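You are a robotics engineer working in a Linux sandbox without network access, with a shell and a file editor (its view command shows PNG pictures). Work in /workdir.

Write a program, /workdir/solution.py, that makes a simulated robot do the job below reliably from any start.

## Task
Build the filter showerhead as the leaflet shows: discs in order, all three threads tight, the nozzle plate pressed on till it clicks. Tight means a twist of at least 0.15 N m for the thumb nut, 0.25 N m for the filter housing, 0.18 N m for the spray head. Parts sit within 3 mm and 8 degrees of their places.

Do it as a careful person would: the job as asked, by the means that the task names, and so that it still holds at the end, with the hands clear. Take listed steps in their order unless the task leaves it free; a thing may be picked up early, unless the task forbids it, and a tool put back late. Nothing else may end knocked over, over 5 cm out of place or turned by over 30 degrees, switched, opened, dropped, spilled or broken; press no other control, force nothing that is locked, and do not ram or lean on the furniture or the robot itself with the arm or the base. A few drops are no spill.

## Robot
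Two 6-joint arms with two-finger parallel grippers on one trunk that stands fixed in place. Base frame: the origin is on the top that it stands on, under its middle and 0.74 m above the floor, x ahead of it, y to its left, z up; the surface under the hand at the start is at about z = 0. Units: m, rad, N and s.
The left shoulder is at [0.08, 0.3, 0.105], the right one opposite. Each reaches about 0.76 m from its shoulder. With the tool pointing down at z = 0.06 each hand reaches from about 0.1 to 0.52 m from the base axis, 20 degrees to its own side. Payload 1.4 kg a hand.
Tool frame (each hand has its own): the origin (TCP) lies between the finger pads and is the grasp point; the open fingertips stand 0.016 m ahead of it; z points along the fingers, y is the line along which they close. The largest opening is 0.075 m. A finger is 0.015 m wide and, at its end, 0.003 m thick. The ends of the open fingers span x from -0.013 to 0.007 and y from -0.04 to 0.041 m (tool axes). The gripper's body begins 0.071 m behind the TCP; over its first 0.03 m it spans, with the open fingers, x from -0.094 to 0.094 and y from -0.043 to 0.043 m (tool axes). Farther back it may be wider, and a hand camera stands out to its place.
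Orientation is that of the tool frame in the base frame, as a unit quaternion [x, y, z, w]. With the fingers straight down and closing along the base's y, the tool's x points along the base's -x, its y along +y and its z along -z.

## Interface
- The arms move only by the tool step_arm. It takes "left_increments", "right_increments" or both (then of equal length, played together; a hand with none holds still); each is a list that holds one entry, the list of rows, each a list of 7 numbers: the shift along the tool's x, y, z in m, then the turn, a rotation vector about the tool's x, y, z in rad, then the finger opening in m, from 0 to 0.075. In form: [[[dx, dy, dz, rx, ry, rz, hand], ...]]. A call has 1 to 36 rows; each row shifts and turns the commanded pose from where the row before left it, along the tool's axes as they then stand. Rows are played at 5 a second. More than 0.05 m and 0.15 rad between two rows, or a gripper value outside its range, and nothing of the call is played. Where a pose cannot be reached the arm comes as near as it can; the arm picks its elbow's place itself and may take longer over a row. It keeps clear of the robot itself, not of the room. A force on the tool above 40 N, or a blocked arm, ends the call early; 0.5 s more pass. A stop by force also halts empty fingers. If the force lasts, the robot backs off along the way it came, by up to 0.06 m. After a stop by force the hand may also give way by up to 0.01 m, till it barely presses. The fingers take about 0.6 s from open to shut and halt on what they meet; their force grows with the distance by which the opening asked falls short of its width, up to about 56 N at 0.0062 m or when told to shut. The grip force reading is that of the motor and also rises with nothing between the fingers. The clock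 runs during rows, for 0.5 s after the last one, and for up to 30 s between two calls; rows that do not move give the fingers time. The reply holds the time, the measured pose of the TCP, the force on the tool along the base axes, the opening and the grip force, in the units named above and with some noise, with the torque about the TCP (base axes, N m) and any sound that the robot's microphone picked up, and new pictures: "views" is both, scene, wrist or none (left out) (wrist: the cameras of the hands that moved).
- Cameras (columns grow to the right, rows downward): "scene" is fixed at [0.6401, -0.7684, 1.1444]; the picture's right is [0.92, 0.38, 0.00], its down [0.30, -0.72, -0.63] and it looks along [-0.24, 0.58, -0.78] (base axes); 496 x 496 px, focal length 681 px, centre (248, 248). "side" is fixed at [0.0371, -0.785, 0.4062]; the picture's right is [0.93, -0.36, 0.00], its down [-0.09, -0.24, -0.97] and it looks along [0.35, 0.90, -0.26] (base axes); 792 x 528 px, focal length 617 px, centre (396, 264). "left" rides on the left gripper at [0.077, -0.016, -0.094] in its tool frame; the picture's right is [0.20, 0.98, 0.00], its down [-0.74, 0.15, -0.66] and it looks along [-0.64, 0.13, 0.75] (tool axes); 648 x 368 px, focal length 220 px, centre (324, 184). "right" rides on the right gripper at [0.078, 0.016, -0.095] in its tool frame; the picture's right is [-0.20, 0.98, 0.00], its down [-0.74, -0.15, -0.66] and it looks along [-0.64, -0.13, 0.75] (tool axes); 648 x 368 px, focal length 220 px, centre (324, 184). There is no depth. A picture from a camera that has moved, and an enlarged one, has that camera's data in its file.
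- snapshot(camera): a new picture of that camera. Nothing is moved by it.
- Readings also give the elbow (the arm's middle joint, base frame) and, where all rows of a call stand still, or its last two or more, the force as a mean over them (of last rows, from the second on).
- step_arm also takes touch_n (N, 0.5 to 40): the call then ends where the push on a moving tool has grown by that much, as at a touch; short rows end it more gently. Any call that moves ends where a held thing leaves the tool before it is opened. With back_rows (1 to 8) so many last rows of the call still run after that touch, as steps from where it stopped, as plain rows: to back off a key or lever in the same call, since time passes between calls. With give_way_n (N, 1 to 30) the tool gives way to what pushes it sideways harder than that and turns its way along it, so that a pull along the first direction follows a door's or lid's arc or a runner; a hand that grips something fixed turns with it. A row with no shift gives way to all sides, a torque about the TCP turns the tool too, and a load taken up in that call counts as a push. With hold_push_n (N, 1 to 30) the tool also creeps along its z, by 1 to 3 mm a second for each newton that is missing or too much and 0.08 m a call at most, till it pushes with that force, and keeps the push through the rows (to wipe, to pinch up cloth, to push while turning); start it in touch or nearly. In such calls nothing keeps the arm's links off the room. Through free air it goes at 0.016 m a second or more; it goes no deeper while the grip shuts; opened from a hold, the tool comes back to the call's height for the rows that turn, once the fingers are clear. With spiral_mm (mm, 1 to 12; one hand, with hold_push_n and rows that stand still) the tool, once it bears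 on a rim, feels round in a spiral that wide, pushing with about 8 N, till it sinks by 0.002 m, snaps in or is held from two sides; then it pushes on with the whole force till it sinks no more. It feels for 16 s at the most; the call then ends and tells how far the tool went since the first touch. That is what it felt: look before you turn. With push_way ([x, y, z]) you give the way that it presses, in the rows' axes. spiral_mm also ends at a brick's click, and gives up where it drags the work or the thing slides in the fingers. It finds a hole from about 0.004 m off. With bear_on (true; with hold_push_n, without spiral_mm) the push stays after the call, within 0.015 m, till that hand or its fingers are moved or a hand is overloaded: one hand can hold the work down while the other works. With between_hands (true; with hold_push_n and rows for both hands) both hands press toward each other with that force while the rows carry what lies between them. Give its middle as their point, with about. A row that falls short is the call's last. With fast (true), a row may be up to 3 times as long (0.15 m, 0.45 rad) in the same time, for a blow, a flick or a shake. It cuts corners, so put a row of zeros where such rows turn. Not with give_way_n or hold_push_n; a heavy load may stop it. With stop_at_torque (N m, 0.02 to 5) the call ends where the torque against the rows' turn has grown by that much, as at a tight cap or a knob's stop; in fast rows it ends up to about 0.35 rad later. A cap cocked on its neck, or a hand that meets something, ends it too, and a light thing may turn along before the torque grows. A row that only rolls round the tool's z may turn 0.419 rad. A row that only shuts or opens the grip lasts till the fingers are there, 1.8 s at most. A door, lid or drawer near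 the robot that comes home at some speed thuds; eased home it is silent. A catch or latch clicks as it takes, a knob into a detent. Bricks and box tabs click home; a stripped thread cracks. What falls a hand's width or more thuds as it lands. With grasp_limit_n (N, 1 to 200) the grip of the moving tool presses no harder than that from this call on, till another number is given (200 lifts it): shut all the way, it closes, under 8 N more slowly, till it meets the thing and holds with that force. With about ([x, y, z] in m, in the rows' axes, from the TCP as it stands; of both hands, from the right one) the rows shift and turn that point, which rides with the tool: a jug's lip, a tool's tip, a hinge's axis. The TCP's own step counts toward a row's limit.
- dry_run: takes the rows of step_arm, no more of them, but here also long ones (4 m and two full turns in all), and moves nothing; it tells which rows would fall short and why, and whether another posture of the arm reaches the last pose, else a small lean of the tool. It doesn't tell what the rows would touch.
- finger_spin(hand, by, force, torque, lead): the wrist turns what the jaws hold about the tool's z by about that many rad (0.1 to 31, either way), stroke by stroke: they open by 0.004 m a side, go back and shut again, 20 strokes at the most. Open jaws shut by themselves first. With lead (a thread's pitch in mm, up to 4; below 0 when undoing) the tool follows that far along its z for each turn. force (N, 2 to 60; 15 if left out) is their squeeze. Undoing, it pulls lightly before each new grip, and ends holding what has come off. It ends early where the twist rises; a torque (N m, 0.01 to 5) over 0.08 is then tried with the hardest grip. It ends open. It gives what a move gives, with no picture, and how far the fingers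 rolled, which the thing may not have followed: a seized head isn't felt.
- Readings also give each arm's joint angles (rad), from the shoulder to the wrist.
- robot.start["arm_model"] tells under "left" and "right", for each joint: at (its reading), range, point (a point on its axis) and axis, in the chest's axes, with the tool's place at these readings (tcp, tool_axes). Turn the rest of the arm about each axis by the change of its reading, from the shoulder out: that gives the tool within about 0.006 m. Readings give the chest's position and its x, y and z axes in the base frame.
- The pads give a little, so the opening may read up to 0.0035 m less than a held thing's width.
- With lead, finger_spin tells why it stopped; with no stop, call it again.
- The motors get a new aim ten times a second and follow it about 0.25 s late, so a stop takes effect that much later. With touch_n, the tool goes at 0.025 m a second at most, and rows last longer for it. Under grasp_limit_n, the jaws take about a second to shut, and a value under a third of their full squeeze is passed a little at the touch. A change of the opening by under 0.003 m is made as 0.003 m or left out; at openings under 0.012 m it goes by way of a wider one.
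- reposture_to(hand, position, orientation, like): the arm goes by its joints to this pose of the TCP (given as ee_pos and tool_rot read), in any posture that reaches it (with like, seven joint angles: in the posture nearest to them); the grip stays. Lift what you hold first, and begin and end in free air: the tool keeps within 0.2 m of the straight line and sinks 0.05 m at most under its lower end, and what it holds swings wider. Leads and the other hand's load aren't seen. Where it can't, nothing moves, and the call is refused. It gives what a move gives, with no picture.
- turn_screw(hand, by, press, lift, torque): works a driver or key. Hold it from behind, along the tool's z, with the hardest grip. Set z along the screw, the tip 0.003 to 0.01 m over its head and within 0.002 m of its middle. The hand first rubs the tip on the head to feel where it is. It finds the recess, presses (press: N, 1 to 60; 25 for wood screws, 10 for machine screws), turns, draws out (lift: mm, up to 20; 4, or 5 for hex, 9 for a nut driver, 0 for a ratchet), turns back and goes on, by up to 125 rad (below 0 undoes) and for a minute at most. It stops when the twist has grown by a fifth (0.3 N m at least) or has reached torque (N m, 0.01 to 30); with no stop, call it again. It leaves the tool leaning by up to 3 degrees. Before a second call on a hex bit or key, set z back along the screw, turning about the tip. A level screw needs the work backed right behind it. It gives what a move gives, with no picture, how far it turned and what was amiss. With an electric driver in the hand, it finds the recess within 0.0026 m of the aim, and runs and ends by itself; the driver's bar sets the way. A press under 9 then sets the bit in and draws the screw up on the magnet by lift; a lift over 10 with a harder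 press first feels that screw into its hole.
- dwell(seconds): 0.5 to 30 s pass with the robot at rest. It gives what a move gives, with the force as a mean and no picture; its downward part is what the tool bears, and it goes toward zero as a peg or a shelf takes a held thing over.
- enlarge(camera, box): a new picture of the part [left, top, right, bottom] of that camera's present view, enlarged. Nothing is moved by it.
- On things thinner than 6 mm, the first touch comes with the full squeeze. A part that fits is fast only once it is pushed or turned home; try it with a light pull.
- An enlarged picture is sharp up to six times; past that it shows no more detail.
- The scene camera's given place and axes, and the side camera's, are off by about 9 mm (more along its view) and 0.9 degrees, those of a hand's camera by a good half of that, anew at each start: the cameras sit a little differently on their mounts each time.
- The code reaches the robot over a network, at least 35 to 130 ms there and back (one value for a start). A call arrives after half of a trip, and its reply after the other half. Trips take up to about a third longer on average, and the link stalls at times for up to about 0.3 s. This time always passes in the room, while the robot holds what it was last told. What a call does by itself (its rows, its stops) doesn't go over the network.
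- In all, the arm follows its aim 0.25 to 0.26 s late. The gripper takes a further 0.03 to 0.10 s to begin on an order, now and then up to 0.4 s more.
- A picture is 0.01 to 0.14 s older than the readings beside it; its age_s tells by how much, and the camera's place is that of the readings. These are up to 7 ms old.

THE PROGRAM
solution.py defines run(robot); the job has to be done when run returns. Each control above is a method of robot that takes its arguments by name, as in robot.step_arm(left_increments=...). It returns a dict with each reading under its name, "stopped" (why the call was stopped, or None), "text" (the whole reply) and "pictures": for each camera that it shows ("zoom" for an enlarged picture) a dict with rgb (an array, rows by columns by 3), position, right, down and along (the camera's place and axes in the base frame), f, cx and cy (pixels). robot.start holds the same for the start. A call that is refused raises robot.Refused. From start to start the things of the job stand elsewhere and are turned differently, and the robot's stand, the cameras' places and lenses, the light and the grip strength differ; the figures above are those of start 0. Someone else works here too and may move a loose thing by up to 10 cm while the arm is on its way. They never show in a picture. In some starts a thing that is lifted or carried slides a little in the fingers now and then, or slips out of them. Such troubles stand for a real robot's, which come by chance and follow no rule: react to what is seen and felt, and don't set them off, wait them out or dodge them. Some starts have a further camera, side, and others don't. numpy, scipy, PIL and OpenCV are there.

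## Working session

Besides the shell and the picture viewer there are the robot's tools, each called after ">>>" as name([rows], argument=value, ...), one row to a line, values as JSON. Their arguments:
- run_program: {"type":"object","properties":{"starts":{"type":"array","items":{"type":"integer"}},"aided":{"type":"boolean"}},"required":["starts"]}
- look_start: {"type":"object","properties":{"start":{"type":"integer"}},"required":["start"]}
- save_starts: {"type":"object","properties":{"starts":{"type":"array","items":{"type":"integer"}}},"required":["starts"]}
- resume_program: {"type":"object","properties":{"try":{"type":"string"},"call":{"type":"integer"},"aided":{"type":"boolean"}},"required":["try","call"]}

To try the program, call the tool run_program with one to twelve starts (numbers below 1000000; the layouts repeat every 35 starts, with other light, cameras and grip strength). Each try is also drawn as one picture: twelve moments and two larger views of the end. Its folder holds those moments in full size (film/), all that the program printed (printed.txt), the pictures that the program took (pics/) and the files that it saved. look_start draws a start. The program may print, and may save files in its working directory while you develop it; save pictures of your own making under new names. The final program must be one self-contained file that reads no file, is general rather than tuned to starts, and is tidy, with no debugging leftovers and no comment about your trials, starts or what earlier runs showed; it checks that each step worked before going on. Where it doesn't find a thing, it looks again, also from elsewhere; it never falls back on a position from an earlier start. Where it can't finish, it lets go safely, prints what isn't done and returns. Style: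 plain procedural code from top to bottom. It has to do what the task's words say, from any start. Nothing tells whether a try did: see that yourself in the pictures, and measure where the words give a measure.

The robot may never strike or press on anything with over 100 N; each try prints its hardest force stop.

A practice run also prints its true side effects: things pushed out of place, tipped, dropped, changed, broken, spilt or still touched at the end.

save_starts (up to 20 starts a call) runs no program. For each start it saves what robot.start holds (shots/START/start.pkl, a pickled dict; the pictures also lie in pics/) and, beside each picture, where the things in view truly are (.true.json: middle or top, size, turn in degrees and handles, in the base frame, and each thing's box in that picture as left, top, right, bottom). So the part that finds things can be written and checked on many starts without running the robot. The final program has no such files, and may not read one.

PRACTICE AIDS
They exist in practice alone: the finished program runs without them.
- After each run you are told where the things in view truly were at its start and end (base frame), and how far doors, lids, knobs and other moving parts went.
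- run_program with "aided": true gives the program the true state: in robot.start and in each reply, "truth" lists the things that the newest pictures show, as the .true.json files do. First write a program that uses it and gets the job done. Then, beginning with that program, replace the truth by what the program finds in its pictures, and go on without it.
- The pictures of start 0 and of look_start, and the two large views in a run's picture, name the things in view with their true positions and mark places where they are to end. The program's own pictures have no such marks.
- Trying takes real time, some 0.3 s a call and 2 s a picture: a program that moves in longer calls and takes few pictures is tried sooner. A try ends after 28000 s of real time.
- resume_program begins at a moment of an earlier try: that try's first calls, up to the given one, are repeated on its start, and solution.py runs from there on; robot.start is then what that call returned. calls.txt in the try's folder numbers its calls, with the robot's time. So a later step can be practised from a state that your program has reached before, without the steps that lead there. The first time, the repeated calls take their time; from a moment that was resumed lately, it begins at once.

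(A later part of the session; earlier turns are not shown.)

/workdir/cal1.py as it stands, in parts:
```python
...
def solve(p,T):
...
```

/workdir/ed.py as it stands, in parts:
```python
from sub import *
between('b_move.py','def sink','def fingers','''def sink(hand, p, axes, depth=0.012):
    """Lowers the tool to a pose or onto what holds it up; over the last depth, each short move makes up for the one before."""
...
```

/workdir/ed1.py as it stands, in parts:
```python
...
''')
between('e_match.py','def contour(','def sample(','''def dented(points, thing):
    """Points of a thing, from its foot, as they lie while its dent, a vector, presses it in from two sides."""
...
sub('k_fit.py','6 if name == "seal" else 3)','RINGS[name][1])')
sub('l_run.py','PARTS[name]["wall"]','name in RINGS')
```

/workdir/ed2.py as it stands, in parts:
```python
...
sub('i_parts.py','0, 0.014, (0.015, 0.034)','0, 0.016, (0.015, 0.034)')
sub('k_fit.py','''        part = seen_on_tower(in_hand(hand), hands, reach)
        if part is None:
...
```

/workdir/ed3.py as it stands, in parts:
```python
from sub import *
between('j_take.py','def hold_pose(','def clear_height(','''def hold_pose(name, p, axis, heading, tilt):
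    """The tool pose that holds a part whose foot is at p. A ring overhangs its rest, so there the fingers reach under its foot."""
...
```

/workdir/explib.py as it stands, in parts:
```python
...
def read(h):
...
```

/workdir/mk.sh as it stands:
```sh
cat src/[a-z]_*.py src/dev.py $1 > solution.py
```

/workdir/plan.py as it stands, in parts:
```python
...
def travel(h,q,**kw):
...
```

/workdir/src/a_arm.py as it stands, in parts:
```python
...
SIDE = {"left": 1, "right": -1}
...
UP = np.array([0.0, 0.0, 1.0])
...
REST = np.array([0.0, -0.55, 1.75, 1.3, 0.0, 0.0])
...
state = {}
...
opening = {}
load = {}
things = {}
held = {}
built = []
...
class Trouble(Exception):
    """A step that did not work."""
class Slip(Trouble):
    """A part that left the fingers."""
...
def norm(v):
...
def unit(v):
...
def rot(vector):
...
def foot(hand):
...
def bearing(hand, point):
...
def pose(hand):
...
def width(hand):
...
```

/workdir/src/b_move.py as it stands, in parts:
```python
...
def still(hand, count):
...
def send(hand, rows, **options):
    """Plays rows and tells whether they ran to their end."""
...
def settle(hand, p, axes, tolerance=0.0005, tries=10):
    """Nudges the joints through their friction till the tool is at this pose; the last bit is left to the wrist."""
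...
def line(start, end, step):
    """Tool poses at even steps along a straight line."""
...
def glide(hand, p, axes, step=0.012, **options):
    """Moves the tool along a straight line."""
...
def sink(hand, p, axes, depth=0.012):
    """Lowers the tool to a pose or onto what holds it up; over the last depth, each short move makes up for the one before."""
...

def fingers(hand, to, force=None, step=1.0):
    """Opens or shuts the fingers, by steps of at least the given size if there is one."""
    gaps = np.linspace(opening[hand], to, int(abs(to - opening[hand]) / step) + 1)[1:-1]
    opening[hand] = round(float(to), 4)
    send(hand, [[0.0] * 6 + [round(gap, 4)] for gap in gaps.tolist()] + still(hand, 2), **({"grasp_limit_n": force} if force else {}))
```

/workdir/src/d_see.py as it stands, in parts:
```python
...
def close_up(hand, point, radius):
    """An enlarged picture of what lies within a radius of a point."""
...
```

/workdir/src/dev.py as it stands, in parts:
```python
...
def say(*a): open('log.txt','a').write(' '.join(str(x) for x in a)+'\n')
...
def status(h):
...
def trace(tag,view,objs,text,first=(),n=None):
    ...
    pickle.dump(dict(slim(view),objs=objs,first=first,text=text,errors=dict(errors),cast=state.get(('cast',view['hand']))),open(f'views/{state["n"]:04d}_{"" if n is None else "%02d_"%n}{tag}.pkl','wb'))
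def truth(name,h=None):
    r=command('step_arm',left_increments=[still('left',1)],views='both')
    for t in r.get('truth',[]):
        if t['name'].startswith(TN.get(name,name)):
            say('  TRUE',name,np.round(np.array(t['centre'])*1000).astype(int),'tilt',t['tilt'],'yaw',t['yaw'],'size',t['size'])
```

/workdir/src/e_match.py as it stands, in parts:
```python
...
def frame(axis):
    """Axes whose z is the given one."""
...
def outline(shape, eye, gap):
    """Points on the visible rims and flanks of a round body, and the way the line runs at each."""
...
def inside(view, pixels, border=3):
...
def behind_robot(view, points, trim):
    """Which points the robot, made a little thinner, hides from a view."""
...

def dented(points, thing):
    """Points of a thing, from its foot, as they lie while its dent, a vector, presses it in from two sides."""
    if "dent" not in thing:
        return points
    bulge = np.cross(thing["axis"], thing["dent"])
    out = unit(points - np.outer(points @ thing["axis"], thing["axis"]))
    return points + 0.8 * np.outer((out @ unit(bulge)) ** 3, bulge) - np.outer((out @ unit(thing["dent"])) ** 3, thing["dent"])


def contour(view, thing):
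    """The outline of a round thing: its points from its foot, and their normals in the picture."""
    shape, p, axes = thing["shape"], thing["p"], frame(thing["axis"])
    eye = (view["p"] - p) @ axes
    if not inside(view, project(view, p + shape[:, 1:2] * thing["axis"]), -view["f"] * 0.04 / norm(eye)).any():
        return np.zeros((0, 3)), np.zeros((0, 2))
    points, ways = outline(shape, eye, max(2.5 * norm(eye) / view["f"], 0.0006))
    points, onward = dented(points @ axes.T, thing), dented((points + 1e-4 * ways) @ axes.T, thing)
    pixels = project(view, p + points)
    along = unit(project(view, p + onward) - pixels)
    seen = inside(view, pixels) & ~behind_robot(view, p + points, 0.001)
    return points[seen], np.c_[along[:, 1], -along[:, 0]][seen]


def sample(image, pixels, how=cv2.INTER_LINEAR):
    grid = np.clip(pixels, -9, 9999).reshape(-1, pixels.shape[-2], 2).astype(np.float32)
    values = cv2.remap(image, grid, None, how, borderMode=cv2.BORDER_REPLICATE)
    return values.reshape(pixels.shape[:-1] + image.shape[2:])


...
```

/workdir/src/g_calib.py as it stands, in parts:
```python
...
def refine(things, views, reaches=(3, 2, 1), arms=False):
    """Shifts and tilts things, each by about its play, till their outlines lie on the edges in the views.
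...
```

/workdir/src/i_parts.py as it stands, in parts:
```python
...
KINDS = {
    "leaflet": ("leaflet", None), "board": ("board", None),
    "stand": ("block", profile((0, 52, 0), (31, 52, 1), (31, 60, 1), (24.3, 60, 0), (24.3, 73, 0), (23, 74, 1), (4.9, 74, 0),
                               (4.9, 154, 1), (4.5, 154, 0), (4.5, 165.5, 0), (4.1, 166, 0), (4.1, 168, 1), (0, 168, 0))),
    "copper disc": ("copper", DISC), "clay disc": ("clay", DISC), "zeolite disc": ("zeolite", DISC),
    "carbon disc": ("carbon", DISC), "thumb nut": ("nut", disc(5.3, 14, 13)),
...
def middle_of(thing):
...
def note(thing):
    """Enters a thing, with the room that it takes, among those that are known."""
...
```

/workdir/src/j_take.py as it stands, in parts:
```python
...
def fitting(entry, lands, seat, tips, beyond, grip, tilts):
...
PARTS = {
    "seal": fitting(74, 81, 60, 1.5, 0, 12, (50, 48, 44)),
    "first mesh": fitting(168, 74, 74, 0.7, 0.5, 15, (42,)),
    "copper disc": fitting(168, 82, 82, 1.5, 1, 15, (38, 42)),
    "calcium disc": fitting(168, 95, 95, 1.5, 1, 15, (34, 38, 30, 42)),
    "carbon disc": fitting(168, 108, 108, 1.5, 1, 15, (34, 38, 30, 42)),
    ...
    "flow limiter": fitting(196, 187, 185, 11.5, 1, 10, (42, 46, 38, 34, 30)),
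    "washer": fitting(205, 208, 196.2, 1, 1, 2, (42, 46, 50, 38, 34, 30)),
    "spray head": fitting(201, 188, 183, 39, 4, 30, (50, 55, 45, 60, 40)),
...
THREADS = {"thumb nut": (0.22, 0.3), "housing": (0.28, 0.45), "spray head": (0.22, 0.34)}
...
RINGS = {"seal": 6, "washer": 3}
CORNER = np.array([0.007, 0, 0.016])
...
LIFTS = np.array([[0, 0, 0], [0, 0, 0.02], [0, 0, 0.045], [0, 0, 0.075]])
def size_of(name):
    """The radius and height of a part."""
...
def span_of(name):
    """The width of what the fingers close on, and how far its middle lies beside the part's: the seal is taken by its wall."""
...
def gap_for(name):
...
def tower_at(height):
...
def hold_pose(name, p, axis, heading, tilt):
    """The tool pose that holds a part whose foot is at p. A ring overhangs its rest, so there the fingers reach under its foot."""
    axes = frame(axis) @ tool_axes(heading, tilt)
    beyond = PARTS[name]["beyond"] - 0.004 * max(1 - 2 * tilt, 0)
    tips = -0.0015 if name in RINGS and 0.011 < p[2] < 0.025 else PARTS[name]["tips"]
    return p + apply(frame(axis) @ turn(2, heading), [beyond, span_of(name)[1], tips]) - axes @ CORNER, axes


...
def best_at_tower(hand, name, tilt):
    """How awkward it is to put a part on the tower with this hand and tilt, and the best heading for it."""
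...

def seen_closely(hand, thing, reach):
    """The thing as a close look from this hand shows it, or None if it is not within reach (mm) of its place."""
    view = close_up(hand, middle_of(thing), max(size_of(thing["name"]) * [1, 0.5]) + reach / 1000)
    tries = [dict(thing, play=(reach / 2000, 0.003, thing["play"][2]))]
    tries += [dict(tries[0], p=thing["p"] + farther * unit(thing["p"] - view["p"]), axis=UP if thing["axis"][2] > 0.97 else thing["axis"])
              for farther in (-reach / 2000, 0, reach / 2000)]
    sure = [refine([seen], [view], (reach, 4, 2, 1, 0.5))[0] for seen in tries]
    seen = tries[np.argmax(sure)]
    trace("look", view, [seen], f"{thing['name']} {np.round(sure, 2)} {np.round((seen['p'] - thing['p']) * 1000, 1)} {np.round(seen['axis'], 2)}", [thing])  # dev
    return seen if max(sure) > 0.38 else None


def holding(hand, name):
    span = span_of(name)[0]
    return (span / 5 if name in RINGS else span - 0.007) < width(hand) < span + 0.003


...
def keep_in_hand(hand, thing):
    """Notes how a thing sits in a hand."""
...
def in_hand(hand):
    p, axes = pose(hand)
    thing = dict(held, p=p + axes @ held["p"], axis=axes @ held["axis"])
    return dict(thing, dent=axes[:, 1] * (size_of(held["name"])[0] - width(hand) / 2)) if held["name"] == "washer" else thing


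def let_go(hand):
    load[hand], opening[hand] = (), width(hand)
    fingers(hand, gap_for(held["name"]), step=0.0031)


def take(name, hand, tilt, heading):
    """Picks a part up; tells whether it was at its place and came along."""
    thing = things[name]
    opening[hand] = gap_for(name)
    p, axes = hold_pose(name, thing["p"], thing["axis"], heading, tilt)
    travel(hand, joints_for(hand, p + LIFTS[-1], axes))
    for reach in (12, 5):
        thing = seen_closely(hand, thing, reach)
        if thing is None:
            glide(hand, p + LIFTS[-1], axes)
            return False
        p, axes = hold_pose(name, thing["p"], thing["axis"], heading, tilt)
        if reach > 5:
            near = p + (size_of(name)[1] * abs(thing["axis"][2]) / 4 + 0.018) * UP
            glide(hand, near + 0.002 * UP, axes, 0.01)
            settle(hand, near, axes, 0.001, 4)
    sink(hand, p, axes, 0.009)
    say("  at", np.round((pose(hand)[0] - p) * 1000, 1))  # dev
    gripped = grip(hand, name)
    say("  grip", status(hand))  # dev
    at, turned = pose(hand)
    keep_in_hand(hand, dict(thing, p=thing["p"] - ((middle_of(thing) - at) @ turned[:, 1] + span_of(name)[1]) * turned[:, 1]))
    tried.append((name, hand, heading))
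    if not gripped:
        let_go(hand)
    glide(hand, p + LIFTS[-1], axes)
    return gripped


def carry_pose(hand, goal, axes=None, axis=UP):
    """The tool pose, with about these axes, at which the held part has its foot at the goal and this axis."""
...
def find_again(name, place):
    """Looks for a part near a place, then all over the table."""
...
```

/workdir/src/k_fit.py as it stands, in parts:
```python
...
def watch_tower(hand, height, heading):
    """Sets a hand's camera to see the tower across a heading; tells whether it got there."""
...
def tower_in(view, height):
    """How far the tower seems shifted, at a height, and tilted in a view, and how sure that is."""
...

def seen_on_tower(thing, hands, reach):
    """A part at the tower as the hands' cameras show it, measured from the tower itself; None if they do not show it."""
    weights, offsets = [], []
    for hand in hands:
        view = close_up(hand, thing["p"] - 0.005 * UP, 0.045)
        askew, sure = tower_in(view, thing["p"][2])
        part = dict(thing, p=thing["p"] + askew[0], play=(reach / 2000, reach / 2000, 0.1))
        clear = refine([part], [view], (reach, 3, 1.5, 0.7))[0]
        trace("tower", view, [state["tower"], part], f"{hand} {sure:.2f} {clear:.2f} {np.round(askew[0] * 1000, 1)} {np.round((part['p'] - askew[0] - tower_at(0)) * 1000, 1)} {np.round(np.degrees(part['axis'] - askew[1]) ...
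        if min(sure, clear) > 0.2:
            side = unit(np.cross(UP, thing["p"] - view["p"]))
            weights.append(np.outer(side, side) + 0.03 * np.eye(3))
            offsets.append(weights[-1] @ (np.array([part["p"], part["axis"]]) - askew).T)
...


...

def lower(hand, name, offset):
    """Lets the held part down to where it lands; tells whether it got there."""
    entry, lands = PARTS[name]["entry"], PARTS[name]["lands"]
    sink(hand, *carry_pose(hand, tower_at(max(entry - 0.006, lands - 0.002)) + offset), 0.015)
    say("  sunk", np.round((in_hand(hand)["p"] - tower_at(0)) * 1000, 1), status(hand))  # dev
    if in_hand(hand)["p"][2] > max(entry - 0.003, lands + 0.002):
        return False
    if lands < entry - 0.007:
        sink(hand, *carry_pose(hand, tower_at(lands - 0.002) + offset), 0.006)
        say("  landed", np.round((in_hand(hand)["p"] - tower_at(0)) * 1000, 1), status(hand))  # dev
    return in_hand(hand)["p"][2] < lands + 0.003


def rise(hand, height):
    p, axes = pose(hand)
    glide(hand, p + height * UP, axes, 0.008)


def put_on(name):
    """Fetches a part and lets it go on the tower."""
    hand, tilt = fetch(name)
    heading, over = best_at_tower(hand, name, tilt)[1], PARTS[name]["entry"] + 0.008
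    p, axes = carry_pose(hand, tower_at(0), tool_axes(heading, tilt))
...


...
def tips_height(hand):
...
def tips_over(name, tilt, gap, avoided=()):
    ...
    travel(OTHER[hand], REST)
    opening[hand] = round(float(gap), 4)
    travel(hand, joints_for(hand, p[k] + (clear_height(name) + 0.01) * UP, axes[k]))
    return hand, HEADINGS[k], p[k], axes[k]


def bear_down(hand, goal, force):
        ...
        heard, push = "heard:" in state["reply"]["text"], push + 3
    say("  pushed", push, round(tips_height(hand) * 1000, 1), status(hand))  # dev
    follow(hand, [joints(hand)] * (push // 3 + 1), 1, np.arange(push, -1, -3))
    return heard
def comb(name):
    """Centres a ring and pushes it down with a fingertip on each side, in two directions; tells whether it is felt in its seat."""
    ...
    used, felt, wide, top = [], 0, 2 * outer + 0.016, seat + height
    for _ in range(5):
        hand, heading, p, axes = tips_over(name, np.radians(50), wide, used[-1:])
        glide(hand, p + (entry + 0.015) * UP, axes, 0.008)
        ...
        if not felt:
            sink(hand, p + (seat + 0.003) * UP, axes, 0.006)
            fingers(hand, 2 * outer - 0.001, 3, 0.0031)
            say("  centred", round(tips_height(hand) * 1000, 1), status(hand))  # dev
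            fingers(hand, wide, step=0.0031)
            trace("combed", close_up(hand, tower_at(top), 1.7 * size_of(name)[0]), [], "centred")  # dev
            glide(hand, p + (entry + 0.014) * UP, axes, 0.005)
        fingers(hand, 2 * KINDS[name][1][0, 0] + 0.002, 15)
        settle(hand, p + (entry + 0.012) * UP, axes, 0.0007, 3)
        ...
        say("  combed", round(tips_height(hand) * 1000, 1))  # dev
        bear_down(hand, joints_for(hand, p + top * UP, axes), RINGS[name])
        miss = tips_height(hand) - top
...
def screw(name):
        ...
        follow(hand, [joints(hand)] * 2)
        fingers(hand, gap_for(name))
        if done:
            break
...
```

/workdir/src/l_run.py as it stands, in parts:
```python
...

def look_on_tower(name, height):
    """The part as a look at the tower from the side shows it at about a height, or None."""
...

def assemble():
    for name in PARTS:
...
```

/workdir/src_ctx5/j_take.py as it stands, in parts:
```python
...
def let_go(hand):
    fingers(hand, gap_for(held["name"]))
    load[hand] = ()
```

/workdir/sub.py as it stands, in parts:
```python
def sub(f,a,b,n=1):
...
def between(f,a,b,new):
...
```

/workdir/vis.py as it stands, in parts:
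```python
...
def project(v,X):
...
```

```bash
cd /workdir
cat > ed4.py <<'EOF'
from sub import *
between('e_match.py','def dented(','def sample(','''def contour(view, thing):
    """The outline of a round thing, flattened along its dent if it has one: its points from its foot, and their normals in the picture."""
    shape, p, axes, dent = thing["shape"], thing["p"], frame(thing["axis"]), thing.get("dent", np.zeros(3))
    eye = (view["p"] - p) @ axes
    if not inside(view, project(view, p + shape[:, 1:2] * thing["axis"]), -view["f"] * 0.04 / norm(eye)).any():
        return np.zeros((0, 3)), np.zeros((0, 2))
    points, ways = np.array(outline(shape, eye, max(2.5 * norm(eye) / view["f"], 0.0006))) @ axes.T @ (np.eye(3) - np.outer(unit(dent), dent))
    pixels = project(view, p + points)
    along = unit(project(view, p + points + 1e-4 * ways) - pixels)
    seen = inside(view, pixels) & ~behind_robot(view, p + points, 0.001)
    return points[seen], np.c_[along[:, 1], -along[:, 0]][seen]


''')
sub('j_take.py','dent=axes[:, 1] * (size_of(held["name"])[0] - width(hand) / 2))','dent=axes[:, 1] * max(0.96 - width(hand) / span_of("washer")[0], 0))')
between('b_move.py','def fingers(',None,'''def fingers(hand, to, force=200, step=1.0):
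    """Opens or shuts the fingers, by steps of at least the given size if there is one."""
    gaps = np.linspace(width(hand), to, int(abs(to - width(hand)) / step) + 1)[1:-1]
    opening[hand] = round(float(to), 4)
    send(hand, [[0.0] * 6 + [round(gap, 4)] for gap in gaps.tolist()] + still(hand, 2), grasp_limit_n=force)
''')
sub('j_take.py','    load[hand], opening[hand] = (), width(hand)\n','    load[hand] = ()\n')
sub('j_take.py','fitting(74, 81, 60, 1.5, 0, 12, (50, 48, 44))','fitting(74, 88, 60, 1.3, 0, 12, (48, 45, 42))')
sub('j_take.py','196.2, 1, 1, 2,','196.2, 1, 0, 3,')
sub('j_take.py',', 0.7, 0.5, 15',', 1.2, 0.5, 15')
sub('j_take.py','-0.0015 if name in RINGS and 0.011 < p[2] < 0.025 else','-0.001 if name in RINGS and 0.012 < p[2] < 0.025 and axis[2] > 0.93 else')
sub('j_take.py','- 0.004 * max(1 - 2 * tilt, 0)','+ 0.008 * (tilt - np.clip(tilt, 0.5, 1.05))')
sub('j_take.py','''    glide(hand, p + LIFTS[-1], axes)
    return gripped
''','''    glide(hand, p + LIFTS[-1], axes)
    if gripped and not holding(hand, name):
        raise Slip(f"the {name} did not come along")
    return gripped
''')
between('k_fit.py','def seen_on_tower(','def lower(','''def seen_on_tower(guesses, hands, reach):
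    """A part at the tower as the hands' cameras show it, measured from the tower itself; None if they show it near none of the guesses."""
    weights, offsets, thing = [], [], guesses[0]
    for hand in hands:
        view = close_up(hand, thing["p"] - 0.005 * UP, 0.045)
        askew, sure = tower_in(view, thing["p"][2])
        part, clear = best_fit([dict(guess, p=guess["p"] + askew[0], play=(reach / 2000, reach / 2000, 0.1)) for guess in guesses], view, reach)
        trace("tower", view, [state["tower"], part], f"{hand} {sure:.2f} {clear:.2f} {np.round(askew[0] * 1000, 1)} {np.round((part['p'] - askew[0] - tower_at(0)) * 1000, 1)} {np.round(np.degrees(part['axis'] - askew[1])[:2], 1)}", [things["stand"], thing])  # dev
        if min(sure, clear) > 0.2:
            side = unit(np.cross(UP, thing["p"] - view["p"]))
            weights.append(np.outer(side, side) + 0.03 * np.eye(3))
            offsets.append(weights[-1] @ (np.array([part["p"], part["axis"]]) - askew).T)
    if not weights:
        return None
    p, axis = np.linalg.solve(sum(weights), sum(offsets)).T
    return dict(thing, p=p, axis=unit(axis))


def swivelled(hand, angle):
    """The held part as it would be had it turned between the fingertips."""
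    thing, (p, axes) = in_hand(hand), pose(hand)
    tips, turned = p + axes @ CORNER, rot(angle * axes[:, 1])
    return dict(thing, p=tips + turned @ (thing["p"] - tips), axis=turned @ thing["axis"])


def align(hand, hands, goal):
    """Measures how the part sits in the fingers and brings it upright to the goal over the tower."""
    for reach in (10, 4, 4, 4):
        if not holding(hand, held["name"]):
            raise Slip(f"the {held['name']} is no longer in the fingers")
        part = seen_on_tower([swivelled(hand, angle) for angle in (0, 0.2, -0.2, 0.4, -0.4)], hands, reach)
        if part is None:
            raise Trouble(f"the {held['name']} is not seen in the fingers")
        say("  off", np.round((part["p"] - goal) * 1000, 1), np.round(np.degrees(part["axis"][:2]), 1))  # dev
        keep_in_hand(hand, part)
        axis = part["axis"] if held["name"] == "seal" else UP
        settle(hand, *carry_pose(hand, goal, axis=axis), 0.0007, 4)
        if norm((part["p"] - goal)[:2]) < 0.002 and norm(part["axis"] - axis) < 0.05:
            return


''')
between('j_take.py','def seen_closely(','def holding(','''def best_fit(guesses, view, reach):
    """The guess that fits a view best once it is refined, and how sure that is; a clear fit ends the search."""
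    sure = []
    while len(sure) < len(guesses) and max(sure, default=0) < 0.55:
        sure.append(refine([guesses[len(sure)]], [view], (reach, 3, 1.5, 0.7))[0] - 0.02 * bool(sure))
    return guesses[np.argmax(sure)], max(sure)


def seen_closely(hand, thing, reach):
    """The thing as a close look from this hand shows it, or None if it is not within reach (mm) of its place."""
    view = close_up(hand, middle_of(thing), max(size_of(thing["name"]) * [1, 0.5]) + reach / 1000)
    guesses = [dict(thing, play=(reach / 2000, 0.003, thing["play"][2]))]
    guesses += [dict(guesses[0], p=thing["p"] + farther * unit(thing["p"] - view["p"]), axis=UP if thing["axis"][2] > 0.97 else thing["axis"])
                for farther in (-reach / 2000, 0, reach / 2000)]
    seen, sure = best_fit(guesses, view, reach)
    trace("look", view, [seen], f"{thing['name']} {sure:.2f} {np.round((seen['p'] - thing['p']) * 1000, 1)} {np.round(seen['axis'], 2)}", [thing])  # dev
    return seen if sure > 0.36 else None


''')
between('k_fit.py','def lower(','def rise(','''def lower(hand, name, offset):
    """Lets the held part down to where it lands; tells whether it got there."""
    entry, lands = PARTS[name]["entry"], PARTS[name]["lands"]
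    axis = in_hand(hand)["axis"] if name == "seal" else UP
    sink(hand, *carry_pose(hand, tower_at(max(entry - 0.006, lands - 0.002)) + offset, axis=axis), 0.015)
    say("  sunk", np.round((in_hand(hand)["p"] - tower_at(0)) * 1000, 1), status(hand))  # dev
    if in_hand(hand)["p"][2] > max(entry - 0.003, lands + 0.002):
        return False
    if lands < entry - 0.007:
        sink(hand, *carry_pose(hand, tower_at(lands - 0.002) + offset), 0.008)
        say("  landed", np.round((in_hand(hand)["p"] - tower_at(0)) * 1000, 1), status(hand))  # dev
    return in_hand(hand)["p"][2] < lands + 0.003 + 0.3 * max(entry - lands, 0)


''')
sub('k_fit.py','best_at_tower(hand, name, tilt)[1], PARTS[name]["entry"] + 0.008','best_at_tower(hand, name, tilt)[1], max(PARTS[name]["entry"] + 0.008, PARTS[name]["lands"] + 0.002)')
sub('k_fit.py','    opening[hand] = round(float(gap), 4)\n','    fingers(hand, gap)\n')
sub('k_fit.py','(seat + 0.003) * UP, axes, 0.006)','(seat + 0.003) * UP, axes)')
sub('k_fit.py','            fingers(hand, wide, step=0.0031)\n','            fingers(hand, wide)\n')
sub('k_fit.py','round(tips_height(hand) * 1000, 1), status(hand))  # dev\n            fingers','round(tips_height(hand) * 1000, 1), status(hand), state["gaps"])  # dev\n            fingers')
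sub('k_fit.py','+ 0.002, 15)','+ 0.002)')
sub('k_fit.py','    for _ in range(5):\n        hand, heading, p, axes = tips_over','    for count in range(7):\n        hand, heading, p, axes = tips_over')
sub('k_fit.py','axes), RINGS[name])','axes), RINGS[name] + 3 * (count > 1 and not felt))')
sub('j_take.py','    opening[hand] = gap_for(name)\n    p, axes = hold_pose','    fingers(hand, gap_for(name))\n    p, axes = hold_pose')
sub('k_fit.py','    opening[hand] = gap_for(name)\n','    fingers(hand, gap_for(name))\n')
between('l_run.py','def look_on_tower(','def assemble(','''def on_tower(name):
    """Guesses for a part on the tower, from its seat up to where it enters."""
    heights = np.linspace(PARTS[name]["seat"], PARTS[name]["entry"], int((PARTS[name]["entry"] - PARTS[name]["seat"]) / 0.008) + 2)
    return [dict(things[name], p=tower_at(height), axis=UP) for height in heights[:5]]


def look_on_tower(name):
    """The part as a look at the tower from the side shows it, or None."""
    for hand in SIDE:
        travel(hand, REST)
    for hand in sorted(SIDE, key=lambda hand: norm(tower_at(0) - foot(hand))):
        if watch_tower(hand, PARTS[name]["seat"], bearing(hand, tower_at(0)) + np.pi / 2):
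            part = seen_on_tower(on_tower(name), [hand], 6)
            travel(hand, REST)
            if part is not None:
                return part
    return None


def seated(name, part):
    return part is not None and norm(part["p"] - tower_at(PARTS[name]["seat"])) < 0.003 and norm(part["axis"][:2]) < 0.12


def drive_home(name, hands):
    """Pushes, screws or presses a part into its seat, as it needs; tells whether it sits there."""
    if name in RINGS:
        return comb(name)
    if name in THREADS or name == "nozzle plate":
        return (screw if name in THREADS else press)(name) and seated(name, look_on_tower(name))
    return seated(name, seen_on_tower(on_tower(name), hands[-1:], 6)) or seated(name, look_on_tower(name))


def fit(name):
    """Puts a part on the tower, drives it home and makes sure that it sits there."""
    seat = PARTS[name]["seat"]
    for _ in range(6):
        try:
            hands = put_on(name)
        except Slip:
            place = in_hand(held["hand"])["p"]
            say("SLIP", name, np.round(place * 1000)); truth(name)  # dev
            let_go(held["hand"])
            find_again(name, place)
            continue
        if not drive_home(name, hands):
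            raise Trouble(f"the {name} does not sit in its place")
        shape = KINDS[name][1] + [0, seat, 0]
        note(dict(things[name], p=tower_at(seat), axis=UP))
        things["stand"]["shape"] = np.vstack([things["stand"]["shape"], [0, shape[0, 1], 0], shape, [0, shape[-1, 1], 0]])
        built.append(name)
        return
    raise Trouble(f"the {name} keeps slipping out of the fingers")


''')
sub('dev.py','''def truth(name,h=None):
''','''def truth(name,h=None):
    if 'truth' not in state: return
''')
EOF
python3 ed4.py; sh mk.sh; python3 -c "import solution"
cat > summ.py <<'EOF'
import sys,re,glob
for d in sorted(glob.glob(f'/workdir/runs/{sys.argv[1]}_start*'),key=lambda d:int(d.split('start')[1])):
    if len(sys.argv)>2 and d.split('start')[1] not in sys.argv[2:]: continue
    L=open(d+'/log.txt').read().split('\n'); out=[]; ev=[]; seg=[]
    for l in L:
        seg.append(l)
        if l.startswith(('STOP','SLIP','TROUBLE','  TRUE','  near','  far','NOTE')) and 'torque' not in l: ev.append(re.sub(r'stopped in |\(the readings.*|; the commanded.*','',l)[:130])
        if 'heard' in l: ev.append(l[:60])
        if l.startswith('== check'):
            m=re.match(r'== checkpoint (.*) call (\d+) t ([\d.]+)',l); c=lambda k:sum(x.startswith(k) for x in seg)
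            out.append(f"{m[1][:5]}@{m[2]}"+''.join(f' {t}{c(k)}' for t,k,n in (('T','  take',1),('A','  off',2),('S','  sunk',1),('C','  comb ',0),('K','  stroke',0)) if c(k)>n)); seg=[]; t=m[3]
    print('##',d.split('/')[-1],'t',t,open(d+'/printed.txt').read().strip()[:100]); print('  '+' | '.join(out))
    for e in ev: print('    ',e)
EOF
```

```text
(no output)
```

>>> run_program(starts=[0,1,3,5], aided=true)

```text
start 0: the program ran to its end; ended at 2214 s after 1413 calls; force stops 0; side effects: none; picture: runs/052_start0/film.png
truly, at the start (base frame, m): housing seal middle [0.332, -0.222, 0.019], turned -85.0 degrees; mesh screen middle [0.548, -0.107, 0.004], turned 136.0 degrees; copper filter disc middle [0.422, 0.104, 0.007], turned -140.0 degrees; calcium filter disc middle [0.309, 0.22, 0.007], turned 124.0 degrees; carbon filter disc middle [0.504, 0.269, 0.007], turned 155.0 degrees; clay filter disc middle [0.542, 0.103, 0.007], turned 165.0 degrees; zeolite filter disc middle [0.411, 0.199, 0.007], turned 30.0 degrees; mesh screen middle [0.247, 0.054, 0.004], turned -2.0 degrees; flow limiter middle [0.33, -0.131, 0.01], turned 85.0 degrees; rubber washer middle [0.34, -0.28, 0.02], turned -90.0 degrees; thumb nut middle [0.33, 0.102, 0.007], turned -65.0 degrees; filter housing middle [0.605, -0.172, 0.029], turned 79.0 degrees; spray head middle [0.299, -0.025, 0.031], turned 76.0 degrees; nozzle plate middle [0.427, -0.155, 0.007], turned -76.0 degrees; leaflet middle [0.715, 0.176, 0.133], turned -90.0 degrees
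truly, at the end (base frame, m): housing seal middle [0.41, -0.05, 0.063], turned -65.0 degrees; mesh screen middle [0.41, -0.051, 0.078], turned -141.0 degrees; copper filter disc middle [0.41, -0.051, 0.088], turned -159.0 degrees; calcium filter disc middle [0.411, -0.051, 0.101], turned 95.0 degrees; carbon filter disc middle [0.41, -0.051, 0.114], turned 112.0 degrees; clay filter disc middle [0.411, -0.051, 0.127], turned 141.0 degrees; zeolite filter disc middle [0.41, -0.05, 0.14], turned 0.0 degrees; mesh screen middle [0.41, -0.051, 0.151], turned 29.0 degrees; flow limiter middle [0.41, -0.05, 0.195], turned 84.0 degrees; rubber washer middle [0.41, -0.05, 0.199], turned -135.0 degrees; thumb nut middle [0.41, -0.05, 0.161], turned -80.0 degrees; filter housing middle [0.41, -0.05, 0.131], turned 147.0 degrees; spray head middle [0.41, -0.05, 0.214], turned 58.0 degrees; nozzle plate middle [0.41, -0.05, 0.243], turned -130.0 degrees

start 1: the program ran to its end; ended at 2250 s after 1406 calls; force stops 0; side effects: none; picture: runs/052_start1/film.png
truly, at the start (base frame, m): housing seal middle [0.24, -0.215, 0.02], turned -90.0 degrees; mesh screen middle [0.389, 0.05, 0.004], turned -146.0 degrees; copper filter disc middle [0.333, 0.194, 0.007], turned 17.0 degrees; calcium filter disc middle [0.428, 0.343, 0.007], turned 17.0 degrees; carbon filter disc middle [0.412, 0.167, 0.007], turned -112.0 degrees; clay filter disc middle [0.108, 0.07, 0.007], turned -76.0 degrees; zeolite filter disc middle [0.227, 0.227, 0.007], turned 176.0 degrees; mesh screen middle [0.449, -0.111, 0.004], turned 86.0 degrees; flow limiter middle [0.319, -0.216, 0.01], turned 46.0 degrees; rubber washer middle [0.24, -0.28, 0.02], turned -90.0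 degrees; thumb nut middle [0.397, 0.246, 0.007], turned -84.0 degrees; filter housing middle [0.462, -0.464, 0.029], turned -77.0 degrees; spray head middle [0.443, -0.269, 0.031], turned 107.0 degrees; nozzle plate middle [0.15, -0.078, 0.007], turned -151.0 degrees; leaflet middle [0.589, 0.225, 0.133], turned -91.0 degrees; masking tape middle [0.63, -0.61, 0.013], turned -95.0 degrees
truly, at the end (base frame, m): housing seal middle [0.31, -0.05, 0.063], turned -29.0 degrees; mesh screen middle [0.311, -0.05, 0.078], turned -110.0 degrees; copper filter disc middle [0.311, -0.05, 0.088], turned -91.0 degrees; calcium filter disc middle [0.31, -0.049, 0.101], turned -80.0 degrees; carbon filter disc middle [0.311, -0.05, 0.114], turned -125.0 degrees; clay filter disc middle [0.311, -0.05, 0.127], turned -5.0 degrees; zeolite filter disc middle [0.31, -0.05, 0.14], turned 52.0 degrees; mesh screen middle [0.311, -0.05, 0.151], turned 107.0 degrees; rubber washer middle [0.31, -0.05, 0.199], turned -132.0 degrees; thumb nut middle [0.31, -0.05, 0.161], turned 159.0 degrees; filter housing middle [0.31, -0.05, 0.131], turned -136.0 degrees; spray head middle [0.31, -0.05, 0.214], turned 139.0 degrees; nozzle plate middle [0.31, -0.05, 0.243], turned -127.0 degrees; leaflet middle [0.589, 0.225, 0.133], turned -91.0 degrees

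start 3: the program ran to its end; ended at 542 s after 369 calls; force stops 0; side effects: none; picture: runs/052_start3/film.png
truly, at the start (base frame, m): housing seal middle [0.265, 0.067, 0.02], turned -135.0 degrees; mesh screen middle [0.555, 0.459, 0.004], turned -16.0 degrees; copper filter disc middle [0.74, 0.249, 0.007], turned -42.0 degrees; calcium filter disc middle [0.394, 0.397, 0.007], turned -140.0 degrees; carbon filter disc middle [0.605, 0.135, 0.007], turned -70.0 degrees; clay filter disc middle [0.524, 0.27, 0.007], turned -133.0 degrees; zeolite filter disc middle [0.3, 0.194, 0.007], turned 58.0 degrees; mesh screen middle [0.641, 0.248, 0.004], turned -117.0 degrees; flow limiter middle [0.267, -0.111, 0.01], turned 127.0 degrees; rubber washer middle [0.217, 0.02, 0.019], turned -132.0 degrees; thumb nut middle [0.652, 0.366, 0.007], turned 66.0 degrees; filter housing middle [0.161, -0.137, 0.029], turned -101.0 degrees; spray head middle [0.409, 0.28, 0.031], turned -140.0 degrees; nozzle plate middle [0.335, -0.009, 0.007], turned 178.0 degrees; masking tape middle [0.262, -0.488, 0.013], turned -140.0 degrees
truly, at the end (base frame, m): housing seal middle [0.432, 0.133, 0.066], turned -113.0 degrees; mesh screen middle [0.555, 0.459, 0.004], turned -16.0 degrees; copper filter disc middle [0.74, 0.249, 0.007], turned -42.0 degrees; calcium filter disc middle [0.394, 0.397, 0.007], turned -140.0 degrees; carbon filter disc middle [0.605, 0.135, 0.007], turned -70.0 degrees; clay filter disc middle [0.524, 0.27, 0.007], turned -133.0 degrees; zeolite filter disc middle [0.3, 0.194, 0.007], turned 58.0 degrees; mesh screen middle [0.641, 0.248, 0.004], turned -117.0 degrees; flow limiter middle [0.267, -0.111, 0.01],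 turned 127.0 degrees; rubber washer middle [0.217, 0.02, 0.019], turned -132.0 degrees; thumb nut middle [0.652, 0.366, 0.007], turned 66.0 degrees; filter housing middle [0.161, -0.137, 0.029], turned -101.0 degrees; spray head middle [0.409, 0.28, 0.031], turned -140.0 degrees; nozzle plate middle [0.335, -0.009, 0.007], turned 178.0 degrees; masking tape middle [0.262, -0.488, 0.013], turned -140.0 degrees; leaflet middle [0.819, 0.108, 0.133], turned -132.0 degrees
Stopped: the seal does not sit in its place. Not done: seal, first mesh, copper disc, calcium disc, carbon disc, clay disc, zeolite disc, second mesh, thumb nut, housing, flow limiter, washer, spray head, nozzle plate.

start 5: the program ran to its end; ended at 2388 s after 1568 calls; force stops 0; side effects: none; picture: runs/052_start5/film.png
truly, at the start (base frame, m): housing seal middle [0.29, -0.165, 0.02], turned -90.0 degrees; copper filter disc middle [0.337, 0.367, 0.007], turned 33.0 degrees; calcium filter disc middle [0.458, -0.046, 0.007], turned -131.0 degrees; carbon filter disc middle [0.321, 0.213, 0.007], turned -31.0 degrees; clay filter disc middle [0.399, 0.167, 0.007], turned -167.0 degrees; zeolite filter disc middle [0.232, 0.242, 0.007], turned 163.0 degrees; mesh screen middle [0.399, 0.289, 0.004], turned 11.0 degrees; flow limiter middle [0.296, -0.37, 0.01], turned 5.0 degrees; rubber washer middle [0.282, -0.233, 0.016], turned -83.0 degrees; thumb nut middle [0.483, 0.194, 0.007], turned 160.0 degrees; filter housing middle [0.576, -0.175, 0.029], turned 85.0 degrees; spray head middle [0.45, -0.27, 0.031], turned -165.0 degrees; nozzle plate middle [0.393, -0.376, 0.007], turned 51.0 degrees; leaflet middle [0.643, 0.159, 0.133], turned -86.0 degrees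; masking tape middle [0.68, -0.56, 0.013], turned -95.0 degrees
truly, at the end (base frame, m): housing seal middle [0.361, 0.0, 0.063], turned -46.0 degrees; mesh screen middle [0.36, 0.001, 0.151], turned 57.0 degrees; copper filter disc middle [0.36, 0.001, 0.088], turned -96.0 degrees; calcium filter disc middle [0.361, 0.0, 0.101], turned 170.0 degrees; carbon filter disc middle [0.36, 0.0, 0.114], turned -156.0 degrees; clay filter disc middle [0.36, 0.001, 0.127], turned 62.0 degrees; zeolite filter disc middle [0.36, 0.0, 0.14], turned 29.0 degrees; mesh screen middle [0.361, 0.0, 0.078], turned -86.0 degrees; flow limiter middle [0.36, 0.0, 0.195], turned 57.0 degrees; rubber washer middle [0.36, 0.0, 0.198], turned -72.0 degrees; thumb nut middle [0.36, 0.0, 0.161], turned 40.0 degrees; filter housing middle [0.36, 0.0, 0.131], turned 168.0 degrees; spray head middle [0.36, 0.0, 0.214], turned -145.0 degrees; nozzle plate middle [0.36, 0.0, 0.243], turned 105.0 degrees; leaflet middle [0.643, 0.159, 0.133], turned -86.0 degrees
```

```bash
cd /workdir; python3 summ.py 052
```

```text
## 052_start0 t 2213.6 
  surve@56 | seal@300 C5 | first@379 T2 | coppe@420 | calci@467 | carbo@529 S2 | clay @575 | zeoli@621 | secon@667 | thumb@897 K25 | housi@1064 T2 K12 | flow @1110 | washe@1214 A3 C2 | spray@1347 K11 | nozzl@1413
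     STOP 108 row 6 (left hand): the held thing left the tool
       TEXT 1407 heard: snap
## 052_start1 t 2249.7 
  surve@60 | seal@169 C2 | first@216 | coppe@291 T2 | calci@384 T3 | carbo@438 | clay @523 T2 | zeoli@610 T2 | secon@667 | thumb@894 T2 S2 K17 | housi@1035 K11 | flow @1080 | washe@1204 T2 C2 | spray@1334 K10 | nozzl@1406
       near 1.34 [ 0.3612  0.3838 -0.0009]
     STOP 1095 row 6 (right hand): the held thing left the tool
     SLIP washer [ 231. -278.   84.]
       TRUE washer [ 243 -275   17] tilt 40 yaw -136.0 size [0.021, 0.02, 0.005]
       near 1.24 [ 0.2347 -0.2759  0.0122]
       TEXT 1400 heard: snap
## 052_start3 t 541.9 Stopped: the seal does not sit in its place. Not done: seal, first mesh, copper disc, calcium disc, 
  surve@56 | stopp@369 C7
## 052_start5 t 2387.9 
  surve@57 | seal@214 C3 | first@289 T2 | coppe@360 T2 | calci@411 | carbo@501 T2 | clay @581 T2 | zeoli@664 T2 | secon@714 | thumb@981 T2 S2 K20 | housi@1151 T2 K11 | flow @1197 | washe@1363 T2 C3 | spray@1506 K10 | nozzl@1568
       TEXT 1562 heard: snap
```

View /workdir/runs/052_start0/film.png

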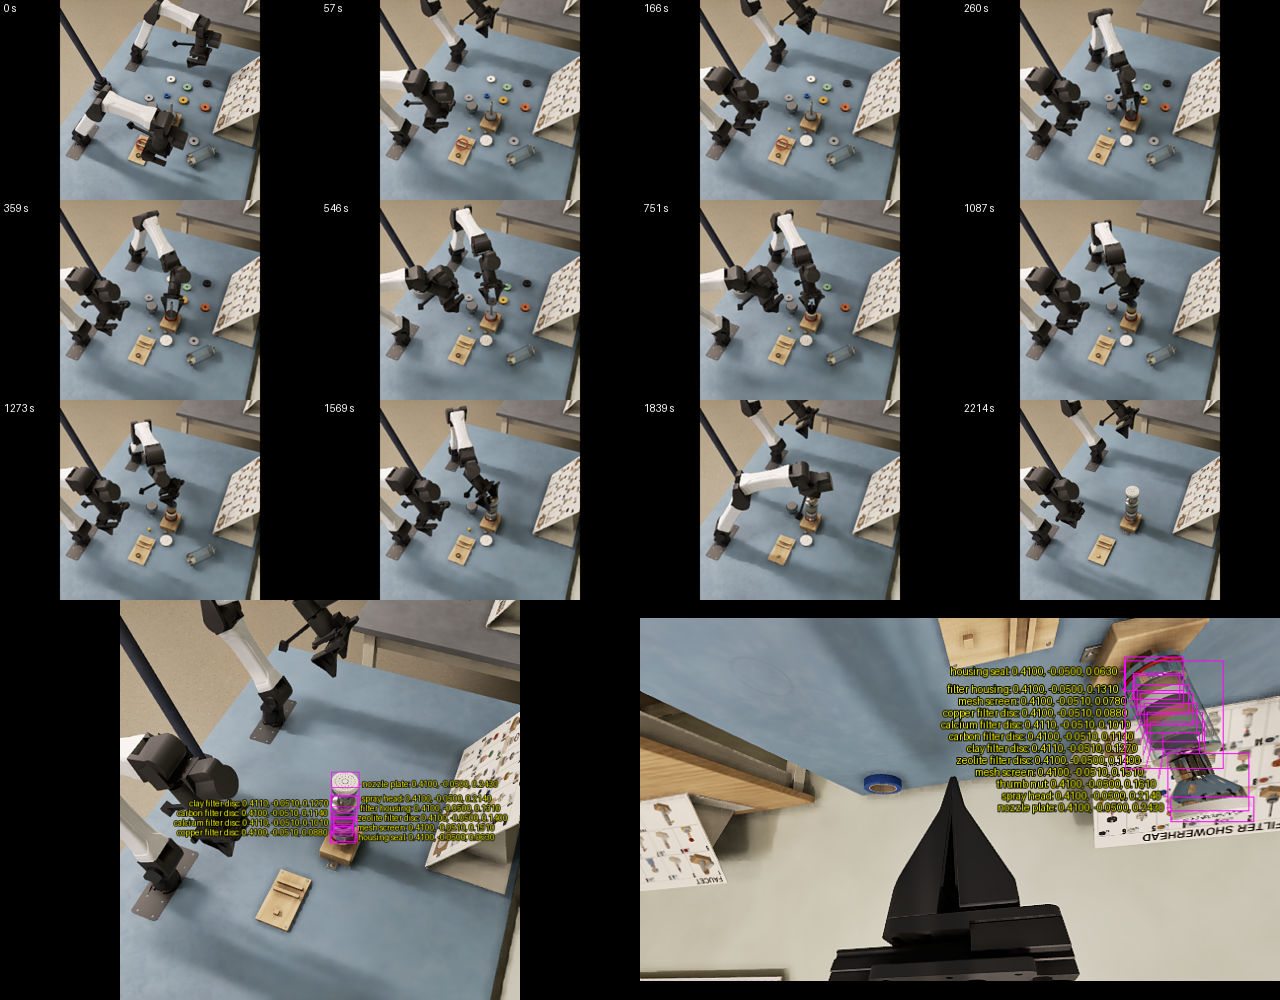

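```bash
cd /workdir; tail -n +3 runs/052_start3/log.txt | cut -c1-150; sed -n '/^== checkpoint survey/,/^== checkpoint seal/p' runs/052_start0/log.txt | grep -v "tower\|look" | cut -c1-100; python3 tr.py 052:3:combed,tower cols=4 scale=0.6 plain=1
```

```text
seal left 0.19 shift (inf,)
  take [ 45. -42.] [254.  70.  16.] [-0.  0.  1.]
  look 59 seal 0.62 [-0.   1.1 -0.9] [-0. -0.  1.]
  look 63 seal 0.75 [ 0.9 -0.4  0.7] [-0. -0.  1.]
  at [ 0.3  0.2 -0.6]
  grip n71 F [ 0.2  0.4 -1.3] w 0.0044 g 12.5
  tower 77 left 0.75 0.65 [-0.2 -0.1 -0.2] [ 0.8  0.6 89.2] [0.7 1.2]
  tower 78 right 0.67 0.55 [-3.6  0.4 -0.2] [ 1.2  1.2 89.4] [1.  1.5]
  off [ 0.8  0.6 -0.7] [0.8 1.2]
  sunk [-1.   1.2 83.9] n80 F [ 0.3 -0.7  0.2] w 0.0044 g 12.4
  comb 87 left 0.72 [ 0.   1.4 -0.7]
  centred 61.3 n96 F [-0.7  1.1  1.4] w 0.0583 g 9.5 [9.7 8.1 7.  5.7 4.6 2.1 0.9 0. ]
  combed 98 centred
  combed 75.5
  pushed 6 66.4 n115 F [ 1.1 -0.5  7.5] w 0.0519 g 0.2
  combed 117 3.3
  comb 123 left 0.76 [-0.2 -0.3  0.2]
  centred 61.2 n133 F [-0.2 -0.5 -0.2] w 0.0581 g 5.5 [11.8  8.5  7.1  6.   4.4  2.4  2.   0.6 -0.2]
  combed 135 centred
  combed 69.6
  pushed 6 64.9 n166 F [-0.2 -0.1  7. ] w 0.0524 g 2.0
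  combed 168 1.6
  comb 174 left 0.69 [ 0.4  0.9 -0.7]
  combed 68.9
  pushed 6 65.8 n197 F [0.  0.7 9.2] w 0.0519 g 0.1
  combed 199 2.7
  comb 205 left 0.74 [ 0.5  1.  -0. ]
  centred 61.4 n214 F [-0.5  1.2  0.2] w 0.0576 g 4.1 [11.1  7.9  6.9  5.4  4.4  2.8  1.5 -0.2]
  combed 216 centred
  combed 64.2
  pushed 9 62.2 n252 F [-1.8 -0.8 11.9] w 0.0517 g 0.1
  combed 254 -0.4
  comb 259 left 0.74 [ 0.2  1.4 -0.3]
  combed 68.6
  pushed 6 65.9 n280 F [ 0.  -0.3  7.3] w 0.0517 g 0.2
  combed 282 2.8
  comb 289 left 0.76 [0.4 0.2 0.3]
  centred 59.8 n299 F [-0.8  1.2 -0.3] w 0.0609 g 6.5 [10.5  9.5  7.6  6.3  4.6  2.1  1.1  0.7  0.1]
  combed 301 centred
  combed 64.8
  pushed 9 62.4 n332 F [0.3 1.7 8. ] w 0.0519 g 0.0
  combed 334 -0.2
  comb 339 left 0.70 [ 0.5  1.4 -0.7]
  combed 68.3
  pushed 6 65.9 n366 F [-0.6  1.4  8.6] w 0.0519 g 0.1
  combed 368 3.0
== checkpoint stopped call 369 t 541.9 cpu 90
== checkpoint survey call 56 t 134.2 cpu 92
seal left 0.33 shift (inf,)
  take [ 48. -66.] [ 329. -221.   17.] [ 0.   -0.09  1.  ]
  at [-0.5  1.2  0.5]
  grip n73 F [-0.3  1.4  1.4] w 0.0036 g 12.0
  off [ 3.4 -1.6 -0.2] [0.3 1.3]
  off [-0.8 -1.1  0.1] [0.1 1.5]
  sunk [-0.2  0.  85.3] n90 F [-0.4  0.6  1.4] w 0.0036 g 11.6
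  comb 98 left 0.76 [0.9 1.7 0.3]
STOP 108 stopped in row 6 (left hand): the held thing left the tool; the commanded pose is now the m
  centred 61.7 n110 F [ 0.4 -0.2 -0.7] w 0.058 g 55.2 [10.9  9.3  8.1  6.5  4.5  2.5  1.   0.7 -0.2]
  combed 112 centred
  combed 73.1
  pushed 6 67.6 n141 F [ 0.9 -1.   6.7] w 0.0519 g 0.1
  combed 143 4.4
  comb 150 left 0.78 [-0.4  0.7  0.6]
  centred 61.1 n160 F [-2.9  1.3  2.5] w 0.0602 g 2.3 [11.9  9.3  7.1  4.6  4.3  2.3  0.7  0.7 -0.2]
  combed 162 centred
  combed 69.6
  pushed 6 66.1 n191 F [ 0.8 -1.5  6.9] w 0.0519 g 0.1
  combed 193 2.4
  comb 199 left 0.78 [0.3 0.6 0. ]
  combed 71.7
  pushed 6 65.5 n219 F [ 0.2 -0.7  6.5] w 0.0519 g 0.1
  combed 221 2.5
  comb 229 left 0.73 [-0.8  0.3  0.5]
  centred 62.0 n239 F [-0.5 -0.1  0.3] w 0.0582 g 6.8 [11.5  9.6  8.3  6.5  6.2  3.8  1.8  1.4  0.5]
  combed 241 centred
  combed 72.8
  pushed 9 64.3 n266 F [ 0.9 -1.8  9.7] w 0.0524 g 0.7
  combed 268 1.2
  comb 273 left 0.77 [ 0.7  1.2 -0.3]
  combed 66.1
  pushed 6 63.6 n297 F [-0.2 -1.3  7.7] w 0.0524 g 0.0
  combed 299 0.3
== checkpoint seal call 300 t 458.1 cpu 95
13
```

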